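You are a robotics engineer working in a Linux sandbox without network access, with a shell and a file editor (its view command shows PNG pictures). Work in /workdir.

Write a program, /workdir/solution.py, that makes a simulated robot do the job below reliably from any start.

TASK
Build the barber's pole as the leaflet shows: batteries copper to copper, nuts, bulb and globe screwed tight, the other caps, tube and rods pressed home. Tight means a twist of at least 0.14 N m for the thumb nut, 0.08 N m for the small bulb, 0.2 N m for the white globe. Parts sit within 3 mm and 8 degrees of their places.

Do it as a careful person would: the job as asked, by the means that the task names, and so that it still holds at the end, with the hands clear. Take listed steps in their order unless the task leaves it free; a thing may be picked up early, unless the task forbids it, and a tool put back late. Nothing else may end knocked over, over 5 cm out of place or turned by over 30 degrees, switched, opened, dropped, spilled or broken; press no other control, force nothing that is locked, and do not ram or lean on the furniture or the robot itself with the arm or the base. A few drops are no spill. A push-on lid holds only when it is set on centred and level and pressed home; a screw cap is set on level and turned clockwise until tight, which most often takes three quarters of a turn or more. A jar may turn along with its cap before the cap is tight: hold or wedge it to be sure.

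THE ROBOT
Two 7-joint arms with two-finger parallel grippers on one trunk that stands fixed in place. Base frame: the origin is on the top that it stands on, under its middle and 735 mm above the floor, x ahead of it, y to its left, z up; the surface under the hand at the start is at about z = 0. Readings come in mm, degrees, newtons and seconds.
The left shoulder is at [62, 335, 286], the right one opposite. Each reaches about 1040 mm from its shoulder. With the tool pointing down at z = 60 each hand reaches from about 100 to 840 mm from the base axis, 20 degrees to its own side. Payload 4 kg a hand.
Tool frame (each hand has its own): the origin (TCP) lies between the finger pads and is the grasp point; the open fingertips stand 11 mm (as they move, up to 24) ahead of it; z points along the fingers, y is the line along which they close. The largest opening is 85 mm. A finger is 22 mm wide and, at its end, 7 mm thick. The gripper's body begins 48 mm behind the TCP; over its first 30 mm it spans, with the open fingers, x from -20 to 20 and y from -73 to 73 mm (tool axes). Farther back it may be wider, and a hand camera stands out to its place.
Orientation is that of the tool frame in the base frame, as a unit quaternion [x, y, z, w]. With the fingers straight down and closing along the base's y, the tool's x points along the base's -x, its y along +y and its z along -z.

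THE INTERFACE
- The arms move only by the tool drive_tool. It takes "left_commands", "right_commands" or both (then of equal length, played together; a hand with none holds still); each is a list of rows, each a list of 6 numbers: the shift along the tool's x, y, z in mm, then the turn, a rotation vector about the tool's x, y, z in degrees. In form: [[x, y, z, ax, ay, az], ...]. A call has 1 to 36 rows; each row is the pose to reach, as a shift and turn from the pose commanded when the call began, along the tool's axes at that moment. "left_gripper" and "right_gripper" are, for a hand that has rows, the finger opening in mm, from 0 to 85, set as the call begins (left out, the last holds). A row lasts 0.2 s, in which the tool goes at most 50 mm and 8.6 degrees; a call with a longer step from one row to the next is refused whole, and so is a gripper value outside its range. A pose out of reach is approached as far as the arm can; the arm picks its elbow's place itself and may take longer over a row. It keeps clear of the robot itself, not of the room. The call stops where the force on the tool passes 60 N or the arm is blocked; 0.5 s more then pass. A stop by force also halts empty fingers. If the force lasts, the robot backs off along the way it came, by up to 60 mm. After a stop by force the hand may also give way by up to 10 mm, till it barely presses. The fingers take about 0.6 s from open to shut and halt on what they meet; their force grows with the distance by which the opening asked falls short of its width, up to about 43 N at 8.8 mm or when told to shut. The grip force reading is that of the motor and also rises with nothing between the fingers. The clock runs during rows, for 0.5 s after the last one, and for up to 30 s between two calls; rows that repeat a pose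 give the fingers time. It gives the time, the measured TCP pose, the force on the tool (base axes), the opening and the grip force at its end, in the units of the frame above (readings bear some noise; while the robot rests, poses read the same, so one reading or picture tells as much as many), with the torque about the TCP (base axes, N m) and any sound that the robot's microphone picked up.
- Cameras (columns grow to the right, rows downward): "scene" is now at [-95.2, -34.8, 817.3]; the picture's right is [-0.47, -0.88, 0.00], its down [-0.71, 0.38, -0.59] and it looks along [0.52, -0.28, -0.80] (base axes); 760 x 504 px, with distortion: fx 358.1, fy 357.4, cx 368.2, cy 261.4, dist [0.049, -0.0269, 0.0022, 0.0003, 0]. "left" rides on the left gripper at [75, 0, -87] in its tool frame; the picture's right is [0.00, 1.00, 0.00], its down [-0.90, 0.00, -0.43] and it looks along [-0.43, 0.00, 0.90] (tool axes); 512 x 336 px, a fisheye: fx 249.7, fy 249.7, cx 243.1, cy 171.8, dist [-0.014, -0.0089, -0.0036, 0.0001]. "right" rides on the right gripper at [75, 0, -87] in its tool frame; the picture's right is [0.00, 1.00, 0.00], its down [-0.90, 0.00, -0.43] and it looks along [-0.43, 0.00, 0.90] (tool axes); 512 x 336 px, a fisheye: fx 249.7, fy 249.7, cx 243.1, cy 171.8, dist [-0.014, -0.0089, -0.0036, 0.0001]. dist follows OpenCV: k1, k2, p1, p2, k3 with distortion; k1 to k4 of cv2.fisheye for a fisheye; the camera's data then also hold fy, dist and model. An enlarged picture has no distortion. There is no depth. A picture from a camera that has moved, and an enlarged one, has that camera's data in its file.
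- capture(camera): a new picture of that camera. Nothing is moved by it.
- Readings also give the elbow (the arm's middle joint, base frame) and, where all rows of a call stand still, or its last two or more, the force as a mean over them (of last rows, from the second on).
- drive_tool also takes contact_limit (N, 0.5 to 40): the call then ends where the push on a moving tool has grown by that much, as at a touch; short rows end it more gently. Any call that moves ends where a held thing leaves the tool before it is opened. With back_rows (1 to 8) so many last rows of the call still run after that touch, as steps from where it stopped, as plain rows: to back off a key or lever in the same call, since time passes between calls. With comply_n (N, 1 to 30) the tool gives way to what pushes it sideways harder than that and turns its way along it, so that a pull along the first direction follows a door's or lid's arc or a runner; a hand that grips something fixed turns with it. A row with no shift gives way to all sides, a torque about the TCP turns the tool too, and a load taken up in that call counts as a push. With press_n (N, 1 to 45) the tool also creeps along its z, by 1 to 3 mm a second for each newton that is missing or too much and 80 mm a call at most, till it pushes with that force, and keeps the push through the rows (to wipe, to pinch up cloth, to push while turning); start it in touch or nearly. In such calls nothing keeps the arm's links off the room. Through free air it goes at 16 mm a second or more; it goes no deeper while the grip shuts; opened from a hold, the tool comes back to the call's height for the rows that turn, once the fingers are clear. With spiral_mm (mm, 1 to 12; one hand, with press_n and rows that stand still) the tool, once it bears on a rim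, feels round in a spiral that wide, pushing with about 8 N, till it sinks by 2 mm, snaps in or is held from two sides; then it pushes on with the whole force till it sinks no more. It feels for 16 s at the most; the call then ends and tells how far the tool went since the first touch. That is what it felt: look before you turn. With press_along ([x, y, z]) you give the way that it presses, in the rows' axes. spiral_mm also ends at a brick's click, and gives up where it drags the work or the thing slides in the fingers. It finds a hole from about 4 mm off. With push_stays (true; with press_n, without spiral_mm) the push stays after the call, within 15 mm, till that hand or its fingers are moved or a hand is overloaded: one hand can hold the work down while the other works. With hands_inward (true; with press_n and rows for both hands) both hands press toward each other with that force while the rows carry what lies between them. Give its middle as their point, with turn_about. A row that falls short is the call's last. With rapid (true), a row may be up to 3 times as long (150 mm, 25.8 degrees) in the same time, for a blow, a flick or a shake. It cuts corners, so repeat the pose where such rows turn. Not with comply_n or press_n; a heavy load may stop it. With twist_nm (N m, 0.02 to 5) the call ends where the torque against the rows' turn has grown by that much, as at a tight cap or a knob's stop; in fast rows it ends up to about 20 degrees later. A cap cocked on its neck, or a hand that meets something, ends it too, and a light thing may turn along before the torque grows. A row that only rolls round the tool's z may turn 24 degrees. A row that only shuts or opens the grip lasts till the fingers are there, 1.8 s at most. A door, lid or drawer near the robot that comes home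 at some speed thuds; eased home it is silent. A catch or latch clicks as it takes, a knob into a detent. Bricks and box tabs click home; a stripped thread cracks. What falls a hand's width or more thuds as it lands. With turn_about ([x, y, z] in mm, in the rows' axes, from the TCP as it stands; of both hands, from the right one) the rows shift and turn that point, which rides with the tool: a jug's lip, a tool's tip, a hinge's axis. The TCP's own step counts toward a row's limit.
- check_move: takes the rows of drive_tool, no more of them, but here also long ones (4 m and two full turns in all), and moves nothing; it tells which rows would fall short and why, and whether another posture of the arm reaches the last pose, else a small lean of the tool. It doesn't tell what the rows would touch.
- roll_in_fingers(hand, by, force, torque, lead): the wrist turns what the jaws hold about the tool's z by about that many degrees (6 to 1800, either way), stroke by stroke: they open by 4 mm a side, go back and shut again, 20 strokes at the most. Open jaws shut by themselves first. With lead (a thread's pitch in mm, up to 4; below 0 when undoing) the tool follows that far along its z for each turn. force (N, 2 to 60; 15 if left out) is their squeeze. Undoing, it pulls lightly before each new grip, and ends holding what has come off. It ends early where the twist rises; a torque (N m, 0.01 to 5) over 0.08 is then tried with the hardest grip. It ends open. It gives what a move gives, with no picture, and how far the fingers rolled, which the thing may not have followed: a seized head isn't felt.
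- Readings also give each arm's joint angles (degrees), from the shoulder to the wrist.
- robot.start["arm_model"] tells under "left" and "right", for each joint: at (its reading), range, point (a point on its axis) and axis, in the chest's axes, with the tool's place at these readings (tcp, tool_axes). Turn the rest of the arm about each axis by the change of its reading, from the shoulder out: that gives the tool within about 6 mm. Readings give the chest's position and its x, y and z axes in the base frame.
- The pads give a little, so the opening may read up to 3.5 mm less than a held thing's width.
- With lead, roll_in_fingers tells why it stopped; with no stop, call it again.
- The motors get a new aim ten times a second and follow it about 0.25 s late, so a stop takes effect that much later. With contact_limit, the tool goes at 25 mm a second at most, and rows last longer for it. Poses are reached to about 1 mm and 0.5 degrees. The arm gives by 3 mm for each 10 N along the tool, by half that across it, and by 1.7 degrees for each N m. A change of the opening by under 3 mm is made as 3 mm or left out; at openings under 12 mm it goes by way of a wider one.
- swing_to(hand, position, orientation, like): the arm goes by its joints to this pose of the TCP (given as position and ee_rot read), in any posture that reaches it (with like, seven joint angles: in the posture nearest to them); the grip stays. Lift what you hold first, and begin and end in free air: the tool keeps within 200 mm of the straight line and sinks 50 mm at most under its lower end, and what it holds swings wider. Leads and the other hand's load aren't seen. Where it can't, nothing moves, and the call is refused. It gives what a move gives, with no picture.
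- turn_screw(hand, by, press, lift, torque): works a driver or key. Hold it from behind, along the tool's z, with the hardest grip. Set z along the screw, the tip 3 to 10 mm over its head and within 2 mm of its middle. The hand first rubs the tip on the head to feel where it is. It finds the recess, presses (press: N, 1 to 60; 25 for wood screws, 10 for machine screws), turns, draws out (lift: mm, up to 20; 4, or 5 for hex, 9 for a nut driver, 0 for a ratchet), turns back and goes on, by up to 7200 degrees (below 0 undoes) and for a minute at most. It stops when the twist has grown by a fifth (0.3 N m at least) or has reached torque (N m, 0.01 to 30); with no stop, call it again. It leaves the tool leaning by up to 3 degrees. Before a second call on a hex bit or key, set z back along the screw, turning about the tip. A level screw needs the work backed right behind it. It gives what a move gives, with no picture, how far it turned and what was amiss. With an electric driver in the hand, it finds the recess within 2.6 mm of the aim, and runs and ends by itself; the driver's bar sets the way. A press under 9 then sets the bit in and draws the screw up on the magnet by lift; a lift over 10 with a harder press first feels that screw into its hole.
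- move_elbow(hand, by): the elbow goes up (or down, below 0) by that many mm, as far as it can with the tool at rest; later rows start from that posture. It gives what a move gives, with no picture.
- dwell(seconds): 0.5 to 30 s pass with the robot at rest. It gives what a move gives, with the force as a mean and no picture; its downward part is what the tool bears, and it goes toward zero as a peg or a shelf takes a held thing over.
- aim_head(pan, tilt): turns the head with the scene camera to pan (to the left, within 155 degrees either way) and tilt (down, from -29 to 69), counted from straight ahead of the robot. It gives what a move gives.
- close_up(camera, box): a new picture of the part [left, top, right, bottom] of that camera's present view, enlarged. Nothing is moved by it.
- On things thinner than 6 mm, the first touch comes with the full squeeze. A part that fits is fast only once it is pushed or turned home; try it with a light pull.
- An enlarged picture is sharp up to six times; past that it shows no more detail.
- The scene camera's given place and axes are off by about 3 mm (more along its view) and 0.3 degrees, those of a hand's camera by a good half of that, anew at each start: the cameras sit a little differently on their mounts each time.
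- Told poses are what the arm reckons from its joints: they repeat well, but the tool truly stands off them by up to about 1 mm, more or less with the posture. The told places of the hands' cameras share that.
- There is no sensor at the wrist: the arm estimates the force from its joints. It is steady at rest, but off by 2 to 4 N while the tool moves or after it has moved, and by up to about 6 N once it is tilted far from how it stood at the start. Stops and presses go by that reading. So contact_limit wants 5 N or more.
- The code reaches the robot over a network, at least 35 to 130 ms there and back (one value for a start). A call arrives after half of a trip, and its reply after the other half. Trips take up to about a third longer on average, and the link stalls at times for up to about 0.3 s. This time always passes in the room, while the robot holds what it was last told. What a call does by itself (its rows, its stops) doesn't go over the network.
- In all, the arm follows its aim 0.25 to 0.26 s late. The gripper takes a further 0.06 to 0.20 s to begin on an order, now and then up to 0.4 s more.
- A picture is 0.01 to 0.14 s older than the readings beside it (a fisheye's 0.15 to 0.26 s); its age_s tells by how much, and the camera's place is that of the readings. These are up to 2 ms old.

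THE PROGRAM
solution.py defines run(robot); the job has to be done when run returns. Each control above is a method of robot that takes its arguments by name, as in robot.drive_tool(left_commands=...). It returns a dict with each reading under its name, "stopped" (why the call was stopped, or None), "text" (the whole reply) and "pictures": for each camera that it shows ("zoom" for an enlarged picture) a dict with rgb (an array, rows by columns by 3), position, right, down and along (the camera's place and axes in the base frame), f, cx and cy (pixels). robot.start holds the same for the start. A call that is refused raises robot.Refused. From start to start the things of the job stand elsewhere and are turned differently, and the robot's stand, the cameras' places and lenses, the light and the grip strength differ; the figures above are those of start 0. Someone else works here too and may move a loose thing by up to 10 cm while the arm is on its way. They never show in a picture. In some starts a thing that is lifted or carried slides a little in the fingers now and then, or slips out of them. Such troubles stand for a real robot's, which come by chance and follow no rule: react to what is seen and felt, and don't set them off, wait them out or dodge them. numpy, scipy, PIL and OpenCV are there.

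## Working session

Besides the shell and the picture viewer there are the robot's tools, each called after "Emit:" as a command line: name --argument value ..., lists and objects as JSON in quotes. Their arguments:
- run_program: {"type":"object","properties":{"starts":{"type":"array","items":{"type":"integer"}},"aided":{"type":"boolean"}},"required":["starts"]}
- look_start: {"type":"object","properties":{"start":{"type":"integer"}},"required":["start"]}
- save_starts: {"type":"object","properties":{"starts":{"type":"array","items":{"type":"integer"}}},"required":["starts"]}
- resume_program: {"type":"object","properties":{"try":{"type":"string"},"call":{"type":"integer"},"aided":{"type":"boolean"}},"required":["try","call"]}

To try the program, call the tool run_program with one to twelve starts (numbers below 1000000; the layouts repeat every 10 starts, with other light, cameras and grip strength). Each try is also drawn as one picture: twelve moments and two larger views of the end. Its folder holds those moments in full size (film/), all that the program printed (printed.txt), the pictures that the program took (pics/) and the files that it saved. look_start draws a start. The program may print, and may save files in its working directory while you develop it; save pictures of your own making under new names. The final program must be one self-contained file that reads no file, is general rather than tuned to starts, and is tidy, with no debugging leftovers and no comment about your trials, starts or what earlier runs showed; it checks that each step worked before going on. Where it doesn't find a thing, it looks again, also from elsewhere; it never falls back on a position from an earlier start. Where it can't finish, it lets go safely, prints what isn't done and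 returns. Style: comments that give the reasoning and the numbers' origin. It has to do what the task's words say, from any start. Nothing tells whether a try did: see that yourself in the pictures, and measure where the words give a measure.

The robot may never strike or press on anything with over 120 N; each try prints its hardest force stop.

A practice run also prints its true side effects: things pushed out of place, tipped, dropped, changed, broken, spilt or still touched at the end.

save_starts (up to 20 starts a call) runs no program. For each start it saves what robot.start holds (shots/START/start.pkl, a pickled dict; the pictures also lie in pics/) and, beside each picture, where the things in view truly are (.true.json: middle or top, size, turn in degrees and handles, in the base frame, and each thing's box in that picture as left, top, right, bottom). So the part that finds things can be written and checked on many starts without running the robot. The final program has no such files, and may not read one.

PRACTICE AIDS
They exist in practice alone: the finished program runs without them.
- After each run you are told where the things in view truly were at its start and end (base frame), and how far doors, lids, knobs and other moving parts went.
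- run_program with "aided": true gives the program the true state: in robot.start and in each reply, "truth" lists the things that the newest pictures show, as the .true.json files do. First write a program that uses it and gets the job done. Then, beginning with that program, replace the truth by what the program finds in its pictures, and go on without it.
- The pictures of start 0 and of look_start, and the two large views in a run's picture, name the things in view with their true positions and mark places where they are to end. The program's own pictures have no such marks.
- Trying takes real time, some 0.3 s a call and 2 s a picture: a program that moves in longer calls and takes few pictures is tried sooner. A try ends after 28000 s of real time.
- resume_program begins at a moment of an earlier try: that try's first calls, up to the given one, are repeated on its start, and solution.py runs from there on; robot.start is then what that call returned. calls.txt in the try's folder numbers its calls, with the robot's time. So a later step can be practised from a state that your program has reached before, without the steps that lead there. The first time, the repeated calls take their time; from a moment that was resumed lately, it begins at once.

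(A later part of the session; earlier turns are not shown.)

```bash
cd /workdir; ls; ls src dev x; wc -l src/*.py; cat src/a_base.py src/b_arm.py
```

```text
__pycache__
dev
pics
runs
shots
solution.py
src
src_029
src_041
start0
x
dev:
M0.pkl
S.py
circ.py
fake.py
layouts.json
leaf.py
lg.sh
lib0.py
meas.py
mk.sh
mont.py
rz.py
sub.py
t1.py
t10.py
t11.py
t12.py
t13.py
t14.py
t15.py
t16.py
t17.py
t18.py
t19.py
t2.py
t20.py
t21.py
t22.py
t23.py
t24.py
t25.py
t26.py
t27.py
t28.py
t3.py
t4.py
t5.py
t6.py
t7.py
t8.py
t9.py
xlib.py

src:
a_base.py
b_arm.py
c_shapes.py
d_parts.py
e_vision.py
f_eyes.py
g_room.py
h_find.py
i_build.py

x:
e1.py
e10.py
e11.py
e12.py
e13.py
e14.py
e15.py
e16.py
e17.py
e18.py
e19.py
e2.py
e20.py
e21.py
e22.py
e23.py
e25.py
e26.py
e27.py
e3.py
e4.py
e5.py
e6.py
e7.py
e8.py
e9.py
full.py
   62 src/a_base.py
  180 src/b_arm.py
  124 src/c_shapes.py
  142 src/d_parts.py
  272 src/e_vision.py
   32 src/f_eyes.py
  167 src/g_room.py
  173 src/h_find.py
  367 src/i_build.py
 1519 total
"""Builds the barber's pole from its kit with the right arm.

Lengths are mm, angles degrees, forces N.  A pose is a 4 x 4 matrix in the base frame.
Every part has its own frame: the origin under its middle, z up as it stands on the table.
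"""
import copy
import itertools
import math

import cv2
import numpy as np
from scipy.optimize import least_squares
from scipy.spatial.transform import Rotation


class Trouble(Exception):
    """A step did not work out."""


# ----------------------------------------------------------------------------- poses

def shift(x=0.0, y=0.0, z=0.0):
    T = np.eye(4)
    T[:3, 3] = x, y, z
    return T


def turn(x=0.0, y=0.0, z=0.0):
    """A pose that only turns, by this rotation vector."""
    T = np.eye(4)
    T[:3, :3] = Rotation.from_rotvec([x, y, z], degrees=True).as_matrix()
    return T


def upright(x, y, z=0.0, yaw=0.0):
    return shift(x, y, z) @ turn(z=yaw)


def carry(T, points):
    return np.asarray(points, float) @ T[:3, :3].T + T[:3, 3]


def rotvec(T):
    return Rotation.from_matrix(T[:3, :3]).as_rotvec(degrees=True)


def yaw_of(T):
    return math.degrees(math.atan2(T[1, 0], T[0, 0]))


def wrap(angle, period=360.0):
    return (angle + period / 2) % period - period / 2


def apart(A, B):
    """Distance between two poses, seen from above."""
    return float(np.linalg.norm(A[:2, 3] - B[:2, 3]))


inv = np.linalg.inv
DOWN = turn(y=180)      # fingers straight down, the hand camera looking along the base's x


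# ----------------------------------------------------------------------------- the arm

SHOULDER = np.array([62.0, -335.0, 286.0])
WRIST_BACK = 310.0      # TCP to the wrist's bend, from arm_model
ARM_SPAN = 735.0        # upper arm and forearm, from arm_model
CAMERA_PITCH = 25.5     # the hand camera looks inward by asin(0.43)
CAMERA = shift(75, 0, -87) @ turn(y=-CAMERA_PITCH) @ turn(z=90)     # its axes: right, down, along


def bearing(T):
    """Direction from the shoulder to the wrist of a tool pose."""
    wrist = carry(T, [0, 0, -WRIST_BACK]) - SHOULDER
    return math.degrees(math.atan2(wrist[1], wrist[0]))


def tilt_and_yaw(T):
    """Splits a tool pose into a level rotation vector that leans it, and its yaw."""
    axis = np.cross([0, 0, -1.0], T[:3, 2])
    sine = np.linalg.norm(axis)
    tilt = axis / max(sine, 1e-9) * math.degrees(math.atan2(sine, -T[2, 2]))
    return tilt, yaw_of(turn(*-tilt) @ T @ DOWN)


def level(T):
    """The tool's pose without its lean."""
    return upright(*T[:3, 3], tilt_and_yaw(T)[1]) @ DOWN


def wrist_roll(T):
    """About what the last joint reads at this pose: with the elbow up it is the yaw counted
    from the arm's bearing, less 170 degrees."""
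    return wrap(tilt_and_yaw(T)[1] - bearing(T) - 170)


def reachable(T, spare=1.0):
    """Whether the arm takes this pose with its elbow up and its joints off their ends.  Poses to
    work at keep the whole spare; poses on the way may use it up."""
    to_wrist = carry(T, [0, 0, -WRIST_BACK]) - SHOULDER
    span = np.linalg.norm(to_wrist)
    if not 230 + 15 * spare < span < ARM_SPAN - 4 - 10 * spare or abs(wrist_roll(T)) > 160 - 15 * spare:
        return False
    # The forearm (314 mm) dips under the line to the wrist by the angle of the arm's triangle.
    dip = math.acos((span ** 2 + 314 ** 2 - 421 ** 2) / (2 * span * 314))
    slope = math.asin(to_wrist[2] / span) - dip
    out = to_wrist[:2] / np.linalg.norm(to_wrist[:2])
    forearm = np.r_[out * math.cos(slope), math.sin(slope)]
    if (to_wrist - 314 * forearm)[:2] @ out < -70 + 25 * spare:     # the elbow, toward the wall
        return False
    return math.degrees(math.acos(forearm @ T[:3, 2])) < 115 - 5 * spare     # the wrist bends 117 at most


def tip_reach(opening):
    """How far the fingertips stand ahead of the TCP: they swing on links of 57 mm."""
    return math.sqrt(57.15 ** 2 - (opening / 2 - 4.9) ** 2) - 32.0


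def line(start, goal, step):
    """Poses from start to goal, gentle at both ends.  The yaw goes the way round that the
    last joint allows."""
    tilt0, yaw0 = tilt_and_yaw(start)
    tilt1, yaw1 = tilt_and_yaw(goal)
    about = wrist_roll(goal) - wrist_roll(start) + bearing(goal) - bearing(start)
    swing = about + wrap(yaw1 - yaw0 - about)
    way = goal[:3, 3] - start[:3, 3]
    rows = max(np.linalg.norm(way) / step, math.hypot(swing, np.linalg.norm(tilt1 - tilt0)) / 8)
    speeds = np.ones(1 if rows < 0.3 else math.ceil(rows + 1))
    speeds[[0, -1]] = 0.5
    return [shift(*(start[:3, 3] + s * way)) @ turn(*(tilt0 + s * (tilt1 - tilt0)))
            @ turn(z=yaw0 + s * swing) @ DOWN for s in np.cumsum(speeds) / speeds.sum()]


def rows_from(start, poses):
    return [np.r_[T[:3, 3], rotvec(T)].tolist() for T in inv(start) @ np.array(poses)]


def camera_at(point, yaw, lean=0.0):
    """The tool pose that puts the hand camera at this point."""
    tool = turn(z=yaw) @ DOWN @ turn(y=lean)
    return shift(*(point - (tool @ CAMERA)[:3, 3])) @ tool


class Arm:
    """The right arm, moved by poses in the base frame."""

    def __init__(self, robot):
        self.robot = robot
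        self.now = robot.start
        self.aim = self.pose        # the pose last commanded, from which rows count
        self.heard = ""

    def call(self, name, **arguments):
        self.now = getattr(self.robot, name)(**arguments)
        self.aim = self.pose
        self.heard += " " + str(self.now.get("heard", ""))
        return self.now["stopped"]

    def pose_of(self, hand):
        T = shift(*self.now[hand + "_position"])
        T[:3, :3] = Rotation.from_quat(self.now[hand + "_ee_rot"]).as_matrix()
        return T

    @property
    def pose(self):
        return self.pose_of("right")

    @property
    def opening(self):
        return self.now["right_grip_width"]

    @property
    def force(self):
        return np.array(self.now["right_contact_force"])

    def play(self, poses, grip=None, **options):
        """One call through these poses.  Returns why it was stopped, or None."""
        if grip is not None:
            options["right_gripper"] = float(np.clip(grip, 0, 85))
        stopped = self.call("drive_tool", right_commands=rows_from(self.aim, poses), **options)
        if not stopped and "press_n" not in options and "comply_n" not in options:
            # The arm ends 0.3 mm off its aim at random, and the aim that rows add up to drifts
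            # as much: the middle of the two is the best guess.
            off = inv(poses[-1]) @ self.pose
            if np.linalg.norm(off[:3, 3]) < 3:
                self.aim = poses[-1] @ shift(*off[:3, 3] / 2) @ turn(*rotvec(off) / 2)
        return stopped

    def go(self, *goals, step=45.0, grip=None, settle=False, **options):
        """Straight lines through the goals.  Returns why it was stopped, or None.  A picture needs
        the arm settled: it is 0.25 s old, and the arm then still stood up to 1.6 mm off."""
        poses, at = [], self.aim
        for goal in goals:
            poses += line(at, goal, step)
            at = goal
        poses += [at] * 3 * settle
        while poses:
            back = inv(self.aim)
            count = len(list(itertools.takewhile(
                lambda T: np.linalg.norm(rotvec(back @ T)) < 165, poses[:36])))
            stopped = self.play(poses[:count], grip=grip, **options)
            if stopped:
                return stopped
            poses, grip = poses[count:], None
            if poses:       # the arm has stopped a little off the line: rejoin it
                poses = line(self.aim, poses[0], step) + poses[1:]
        return None

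    def roll(self, angle, grip=None, pitch=0.0, **options):
        """Turns about the tool's axis, clockwise as seen from above, following a thread of this pitch.
        The last joint does 14 degrees a row; if asked for more, the whole arm swings round."""
        angles = np.linspace(0, angle, math.ceil(abs(angle) / 13) + 1)[1:].tolist()
        if grip is not None:
            angles, options["right_gripper"] = [0] * 3 + angles, grip       # time for the fingers
        return self.call("drive_tool", right_commands=[[0, 0, pitch * a / 360, 0, 0, a] for a in angles + [angle] * 2], **options)

    def lift_elbow(self):
        """The arm lets its elbow drift, and a wall stands 170 mm behind the shoulder."""
        wrist, elbow = carry(self.pose, [0, 0, -WRIST_BACK]) - SHOULDER, self.now["right_elbow"] - SHOULDER
        if abs(np.cross(wrist, elbow)[2]) > 60 * np.linalg.norm(wrist[:2]):
            self.call("move_elbow", hand="right", by=300)
            jl(self, 'lifted')

    def swing(self, goal):
        """Goes by the joints to this pose, into the elbow-up posture that all planning assumes."""
        like = [bearing(goal), 15, 0, 72, 0, 70, wrist_roll(goal)]
        return self.call("swing_to", hand="right", position=goal[:3, 3].tolist(), like=like,
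                         orientation=Rotation.from_matrix(goal[:3, :3]).as_quat().tolist())

    def park_left(self):
        """The left arm is not needed.  It goes out to its own side, straight across and with
        its last joint turned away from its end."""
        start = self.pose_of("left")
        way = np.array([330, 720, 380]) - start[:3, 3]
        steps = np.linspace(0, 1, 25)[1:]
        self.call("drive_tool", left_commands=rows_from(start, [shift(*(s * way)) @ start @ turn(z=-70 * s) for s in steps]))

    def fingers(self, opening):
        self.play([self.aim], grip=opening)
        return self.opening
```

```bash
cd /workdir; cat src/c_shapes.py src/d_parts.py
```

```text
# ----------------------------------------------------------------------------- shapes

class Body:
    def moved(self, by):
        body = copy.copy(self)
        body.at, body.middle = by @ self.at, carry(by, self.middle)
        return body


class Lathe(Body):
    """A turned body.  The profile is a closed line of (radius, height) that runs out along
    the underside, up the outside and back in."""

    def __init__(self, profile, at=None):
        self.profile = np.array(profile, float)
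        self.at = np.eye(4) if at is None else at
        self.low = self.profile[:, 1].min()
        self.middle = carry(self.at, [0, 0, self.profile[:, 1].mean()])
        cells = np.round((self.profile - [0, self.low]) * 8).astype(np.int32) + 1
        self.section = cv2.fillPoly(np.zeros(cells.max(0)[::-1] + 2, np.uint8), [cells], 1)

    def inside(self, points):
        local = carry(inv(self.at), points)
        rows, columns = self.section.shape
        row = np.clip((local[..., 2] - self.low) * 8 + 1.5, 0, rows - 1).astype(int)
        column = np.minimum(np.hypot(local[..., 0], local[..., 1]) * 8 + 1.5, columns - 1).astype(int)
        return self.section[row, column] > 0

    def surface(self, spacing):
        """Points all over it."""
        rings = np.vstack([np.linspace(a, b, math.ceil(np.linalg.norm(b - a) / spacing), endpoint=False)
                           for a, b in zip(self.profile, np.roll(self.profile, -1, 0))])
        return carry(self.at, [(r * math.cos(a), r * math.sin(a), z) for r, z in rings
                               for a in np.linspace(0, 2 * np.pi, math.ceil(6.3 * r / spacing) + 3, endpoint=False)])

    def edges(self, eye, spacing):
        """Points and directions of its corners and of its outline as seen from the eye."""
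        eye = carry(inv(self.at), eye)
        sides = np.roll(self.profile, -1, 0) - self.profile
        normals = sides[:, ::-1] * [1, -1] / np.linalg.norm(sides, axis=1)[:, None]
        found = []
        for (r, z), side, normal, before in zip(self.profile, sides, normals, np.roll(normals, 1, 0)):
            if r > 0:
                angle = np.linspace(0, 2 * np.pi, int(np.clip(6.3 * r / spacing, 12, 90)), endpoint=False)
                c, s = np.cos(angle), np.sin(angle)
                sight = np.c_[eye[0] * c + eye[1] * s - r, np.full(len(c), eye[2] - z)]
                front, front_before = sight @ normal > 0, sight @ before > 0
                sharp = normal @ before < 0.87      # a bend under 30 degrees shows no line
                shown = (front != front_before) | (sharp & front)
                found.append(np.c_[r * c, r * s, z + 0 * c, -s, c, 0 * c][shown])
            lean = normal[0] * math.hypot(eye[0], eye[1])
            grazing = (normal[0] * r - normal[1] * (eye[2] - z)) / lean if lean > 1e-6 else 2
            if abs(grazing) < 1:
                count = int(np.clip(np.linalg.norm(side) / spacing, 1, 30))
                along = [r, z] + np.outer((np.arange(count) + 0.5) / count, side)
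                for sign in (-1, 1):
                    angle = math.atan2(eye[1], eye[0]) + sign * math.acos(grazing)
                    lift = np.array([[math.cos(angle), math.sin(angle), 0], [0, 0, 1]])
                    found.append(np.c_[along @ lift, np.tile(side @ lift, (count, 1))])
        found = np.vstack(found)
        return carry(self.at, found[:, :3]), found[:, 3:] @ self.at[:3, :3].T


class Block(Body):
    """A box, given by two opposite corners."""

    def __init__(self, low, high, at=None):
        self.corners = np.array([low, high], float)
        self.at = np.eye(4) if at is None else at
        self.middle = carry(self.at, self.corners.mean(axis=0))

    def inside(self, points):
        local = carry(inv(self.at), points)
        return np.all((local > self.corners[0]) & (local < self.corners[1]), axis=-1)

    def surface(self, spacing):
        ticks = [np.linspace(low, high, math.ceil((high - low) / spacing) + 1) for low, high in self.corners.T]
        return carry(self.at, list(itertools.product(*ticks)))

    def edges(self, eye, spacing):
        eye = carry(inv(self.at), eye)
        front = [eye < self.corners[0], eye > self.corners[1]]
        found = [np.zeros((0, 6))]
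        for axis, i, j in itertools.product(range(3), (0, 1), (0, 1)):
            a, b = (axis + 1) % 3, (axis + 2) % 3
            low, high = self.corners[:, axis]
            if front[i][a] or front[j][b]:
                count = int(np.clip((high - low) / spacing, 1, 30))
                edge = np.zeros((count, 6))
                edge[:, axis] = low + (high - low) * (np.arange(count) + 1) / (count + 1)
                edge[:, a], edge[:, b], edge[:, 3 + axis] = self.corners[i, a], self.corners[j, b], 1
                found.append(edge)
        found = np.vstack(found)
        return carry(self.at, found[:, :3]), found[:, 3:] @ self.at[:3, :3].T


def post(radius, low, high, x=0.0, y=0.0, bore=0.0):
    return Lathe([(bore, low), (radius, low), (radius, high), (bore, high)], shift(x, y))


def hidden(points, eye, bodies):
    """Which points lie behind one of the bodies.  The first 1.5 mm of a ray are left out, as
    it sets out from a surface; its steps grow, since only near things are thin."""
    toward = eye - points
    toward /= np.linalg.norm(toward, axis=1)[:, None]
    rays = points[:, None] + toward[:, None] * np.geomspace(1.5, 120, 40)[:, None]
    behind = np.zeros(len(points), bool)
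    for body in bodies:
        behind |= body.inside(rays).any(axis=1)
    return behind


def seen_edges(bodies, eye, spacing, screens=()):
    """The edges of the bodies that neither they nor the screens hide from the eye."""
    points, directions = map(np.vstack, zip(*(body.edges(eye, spacing) for body in bodies)))
    directions /= np.linalg.norm(directions, axis=1)[:, None]
    # Set out from just beside the edge, on either side: an outline is hidden on one side only.
    beside = np.cross(directions, eye - points)
    beside *= 0.3 / (np.linalg.norm(beside, axis=1)[:, None] + 1e-9)
    everything = list(bodies) + list(screens)
    shown = ~(hidden(points + beside, eye, everything) & hidden(points - beside, eye, everything))
    return points[shown], directions[shown]


# ----------------------------------------------------------------------------- the kit
# Shapes were measured in enlarged pictures of the parts, to about 0.3 mm.

def band(inner, outer, z):
    """Points that cover a ring."""
    return np.array([(r * math.cos(a), r * math.sin(a), z) for r in np.linspace(inner, outer, 3)
                     for a in np.linspace(0, 2 * np.pi, 20, endpoint=False)])


def strip(x0, x1, y0, y1, z):
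    return np.array([(x, y, z) for x in np.linspace(x0, x1, 8) for y in np.linspace(y0, y1, 4)])


class Part:
    """bodies: its shape, the main body first.  level: the height of its plainest outline from
    above.  patches: its colours.  period: the turn after which it looks the same (0: any).
    rest: how high it stands over the table as laid out."""

    def __init__(self, name, bodies, level, patches, period=0, rest=0.0, is_round=True):
        self.name, self.bodies, self.patches = name, bodies, patches
        self.level, self.period, self.rest, self.round = level + rest, period, rest, is_round
        points, directions = seen_edges(bodies[:1] if is_round else bodies, np.array([0, 0, 2000.0]), 1.5)
        near = (abs(points[:, 2] - level) < 14) & (abs(directions[:, 2]) < 0.5)
        self.outline = points[near], directions[near]
        self.radius = np.hypot(*points[:, :2].T).max()
        self.cloud = np.vstack([body.surface(9) for body in bodies])
        self.box = self.cloud.min(axis=0), self.cloud.max(axis=0)
        self.height = self.box[1][2]


STUD_X, BAY_Y, SOCKET_XY, PIN_Y, SLOT_Y = 64.0, 42.0, 32.5, 64.0, -64.0
FLOOR_Z, DECK_Z = 12.0, 32.7        # the tops of the foot's plate and of the cover
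CORNERS = [(x * SOCKET_XY, y * SOCKET_XY) for x, y in ((1, 1), (-1, 1), (-1, -1), (1, -1))]

FOOT = Part("iron foot", [Lathe([(0, 0), (88, 0), (88, 10), (86, FLOOR_Z), (0, FLOOR_Z)])]
            + [Lathe([(0, 12), (7, 12), (7, 42), (3, 42), (3, 57.5), (2, 59), (0, 59)], shift(x)) for x in (-STUD_X, STUD_X)]
            + [Block((x - 1.3, y - 7, 12), (x + 1.3, y + 7, 29.5)) for x in (-27, 27) for y in (-BAY_Y, BAY_Y)],
            12, [("dark", band(20, 80, 12))], period=180)
COVER = Part("red cover", [Lathe([(5.6, 30), (85, 0), (85, 28), (84, 31), (81, DECK_Z), (26, DECK_Z), (26, 46),
                                  (23, 46), (23, DECK_Z), (5.6, DECK_Z)])]
             + [post(8.3, DECK_Z, 42, x, y, bore=5.2) for x, y in CORNERS]
             + [post(3.8, DECK_Z - 0.1, DECK_Z + 0.1, x) for x in (-STUD_X, STUD_X)] + [post(2.1, DECK_Z, 42, 0, PIN_Y)]
             + [Block((-21.5, SLOT_Y + y - 1.3, DECK_Z), (21.5, SLOT_Y + y + 1.3, 42)) for y in (-4.3, 4.3)],
             DECK_Z, [("red", band(56, 78, DECK_Z))], period=360)
BATTERY = Part("battery", [Lathe([(0, -25), (12, -25), (12.9, -24), (12.9, 8.5), (13, 8.5), (13, 22.5), (12, 23.5), (3, 23.5), (3, 25), (0, 25)], shift(z=13) @ turn(y=90))], 13,
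               [("blue", strip(-20, 4, -9, 9, 20)), ("copper", strip(12, 21, -9, 9, 20))], period=360, rest=6, is_round=False)
MOTOR = Part("motor", [Lathe([(0, 12), (16.5, 12), (16.5, 21.5), (16, 22), (5, 22), (5, 24), (3, 24), (3, 46.5), (2, 48), (0, 48)]),
                       Block((-19.8, -16.8, 0.6), (19.8, 16.8, 11.4))],
             22, [("grey", band(7, 14, 22))], period=180)
NUT = Part("thumb nut", [post(10.5, 0, 14, bore=3.4)], 14, [("brass gleam", band(5.5, 8.5, 14)), ("hole", band(0, 0.8, 14))])
KNOB = Part("switch cap", [Lathe([(0, 0), (9.5, 0), (9.5, 15), (8.6, 16), (0, 16)])], 15, [("dark", band(0, 7, 16)), ("wood", band(17, 19, 0))])
DISC = Part("drive disc", [Lathe([(0, 0), (21.5, 0), (21.5, 4), (18.6, 4), (18.6, 8), (16.6, 10), (8, 10), (8, 29), (7.3, 30), (0, 30)])], 4,
            [("dark", band(3, 16, 12))])
DRUM = Part("striped drum", [post(21.2, 0, 140, bore=19)], 140, [("white", band(19.7, 20.3, 140))])
TUBE = Part("clear tube", [post(29.4, 0, 160, bore=26.7)], 160, [("glass", band(27.8, 28.7, 160))])
ROD = Part("guard rod", [Lathe([(0, 0), (5, 0), (5, 160), (3.5, 160), (3.5, 169), (1.5, 172), (0, 172)])], 160,
           [("steel", band(1, 4, 163)), ("wood", band(10, 13, 160))], rest=6)
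ROD_TOP = [Lathe([(0, 150), (5, 150), *ROD.bodies[0].profile[2:]])]      # what shows of it over the fingers
PLATE = Part("blue top plate", [Lathe([(0, 0), (26.5, 0), (26.5, 7), (56, 7), (56, 10.5), (55, 12), (25.5, 12), (25.5, 23.5), (18.3, 23.5), (18.3, 32.3),
                                       (13.5, 32.3), (13.5, 12), (0, 12)])]
             + [post(4.3, 11.9, 12.1, x, y) for x, y in CORNERS], 12, [("blue", band(32, 52, 12))], period=90)
HOLDER = Part("lamp holder", [Lathe([(0, 0), (13, 0), (13, 32), (12.4, 32.8), (7.1, 32.8), (7.1, 21.5), (0, 21.5)])], 32, [("white", band(8.5, 11.5, 33))])
BULB = Part("bulb", [Lathe([(0, 0), (6.5, 0), (6.5, 12), (11.6, 21), (11.5, 36), (4, 44), (0, 44)])], 33,
            [("yellow", band(1, 9, 40))], rest=3)
GLOBE = Part("white globe", [Lathe([(0, 0), (22.7, 0)] + [(30.1 * math.cos(a), 31 + 30.1 * math.sin(a)) for a in np.radians(np.arange(-41, 86, 14))]
                                   + [(3, 61.1), (3, 67.5), (2.1, 69), (0, 69)])], 31, [("white", band(10, 22, 52))])
FINIAL = Part("brass finial", [Lathe([(0, 0), (7, 0), (7, 7.5), (5, 10.5), (8.9, 15), (8.9, 19.5), (1, 27.8), (0, 27.8)])], 19,
              [("brass", band(1, 7, 22))])
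SIGN = Part("sign", [Block((-29.7, -2.5, 10), (29.7, 2.5, 40))], 40, [("white", strip(-26, 26, -0.8, 0.8, 40)), ("wood", band(38, 42, 20))],
            period=180, rest=5.5, is_round=False)

KIT = {FOOT: 1, BATTERY: 2, MOTOR: 1, COVER: 1, NUT: 2, KNOB: 1, DISC: 1, DRUM: 1, TUBE: 1, ROD: 4,
       PLATE: 1, HOLDER: 1, BULB: 1, GLOBE: 1, FINIAL: 1, SIGN: 1}


class Hold:
    """How a part is taken.  tips: the height on the part down to which the fingertips go.
    width: the part's width there.  yaws: the tool's yaws on the part (None: any).  squeeze:
    by how much the fingers are told to shut past the width (None: all the way).  draw: how
    deep it stands in its wooden holder.  aside: how far from the middle of the pads it lies."""

    def __init__(self, tips, width, yaws=None, squeeze=None, spare=14.0, draw=0.0, aside=0.0):
        self.tips, self.width, self.yaws, self.draw, self.aside = tips, width, yaws, draw, aside
        self.shut = 0.0 if squeeze is None else width - squeeze
        self.open = width + spare


HOLDS = {
    BATTERY: Hold(5, 25.8, (0, 180), spare=10),         # the other battery lies 26 mm off
    MOTOR: Hold(13, 33, (90, 270)),                     # the fingers stay clear of the batteries
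    COVER: Hold(DECK_Z + 2, 52, (0, 90, 180, 270)),     # by its ring, between the sockets
    NUT: Hold(2.5, 20.5),
    KNOB: Hold(3, 19.5),
    DISC: Hold(14, 16),                                 # the fingertips stay over the cover's ring
    DRUM: Hold(108, 42, squeeze=4),                     # card
    TUBE: Hold(128, 58.8),
    ROD: Hold(133, 10, spare=10, draw=28, aside=-4),    # aside, as the fingers pass close by the tube
    PLATE: Hold(14, 51, (0, 90, 180, 270)),             # by its lower boss, between the rods' tips
    HOLDER: Hold(23, 26),                               # the rest of it goes into the plate
    BULB: Hold(19, 23, draw=12),
    GLOBE: Hold(19, 60, spare=16),
    FINIAL: Hold(7, 17.8),
    SIGN: Hold(20, 60, (90, 270), spare=12, draw=12),
}


class Seat:
    """Where a part goes: at place on its support.  rim: how high over its place it stands if it
    misses.  clear: how high it has to be brought in.  snaps: it is a push fit.  thread: its
    pitch, the turns that it takes, and the twist in N m to which it is tightened.  marks: what
    the place is found by, if not by the support's own shape."""

    def __init__(self, part, support, place, rim, clear=0.0, rests=0.0, snaps=False, thread=None, marks=None):
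        self.part, self.support, self.place, self.snaps, self.thread = part, support, place, snaps, thread
        self.rim, self.clear, self.marks = rim, max(rim, clear), marks
        self.feels = part in (BATTERY, MOTOR, COVER, NUT, KNOB, DISC)
        self.rests = rests or (thread[0] * thread[1] if thread else 1.0 if snaps else 0.0)


CAGE = [post(29.4, DECK_Z + 150, DECK_Z + 160, bore=26.7)] + [
    Lathe(ROD.bodies[0].profile, shift(x, y, DECK_Z)) for x, y in CORNERS]

# The leaflet's steps.  The bay at +y has its copper contact at +x, and so has a battery its copper end.
SEATS = [
    *(Seat(BATTERY, FOOT, turn(z=yaw) @ shift(0, BAY_Y, FLOOR_Z), 18) for yaw in (180, 0)),
    Seat(MOTOR, FOOT, shift(z=FLOOR_Z), 7),
    Seat(COVER, FOOT, shift(z=13.3), 17, clear=47, marks=FOOT.bodies[1:3]),
    *(Seat(NUT, FOOT, shift(x, 0, 46), 13, thread=(1.0, 6.05, 0.2), marks=[stud])
      for x, stud in zip((-STUD_X, STUD_X), FOOT.bodies[1:3])),
    Seat(KNOB, COVER, shift(0, PIN_Y, DECK_Z), 10, snaps=True, marks=COVER.bodies[7:8]),
    Seat(DISC, MOTOR, shift(z=39), 9, snaps=True, marks=MOTOR.bodies[:1]),
    Seat(DRUM, DISC, shift(z=4), 6, clear=26, marks=DISC.bodies),
    Seat(TUBE, COVER, shift(z=DECK_Z), 14, clear=150, snaps=True),
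    *(Seat(ROD, COVER, shift(x, y, DECK_Z), 10, snaps=True) for x, y in CORNERS),
    Seat(PLATE, COVER, shift(z=DECK_Z + 153), 12, clear=19, snaps=True, marks=CAGE),
    Seat(HOLDER, PLATE, shift(z=12), 21, rests=13, snaps=True),
    Seat(BULB, HOLDER, shift(z=20.5), 13, thread=(2.5, 3.0, 0.1), marks=HOLDER.bodies),
    Seat(GLOBE, PLATE, shift(z=24), 9, clear=55, thread=(3.0, 2.0, 0.3)),
    Seat(FINIAL, GLOBE, shift(z=61), 8, snaps=True, marks=GLOBE.bodies),
    Seat(SIGN, COVER, shift(0, SLOT_Y, DECK_Z), 10, marks=COVER.bodies[8:]),
]
```

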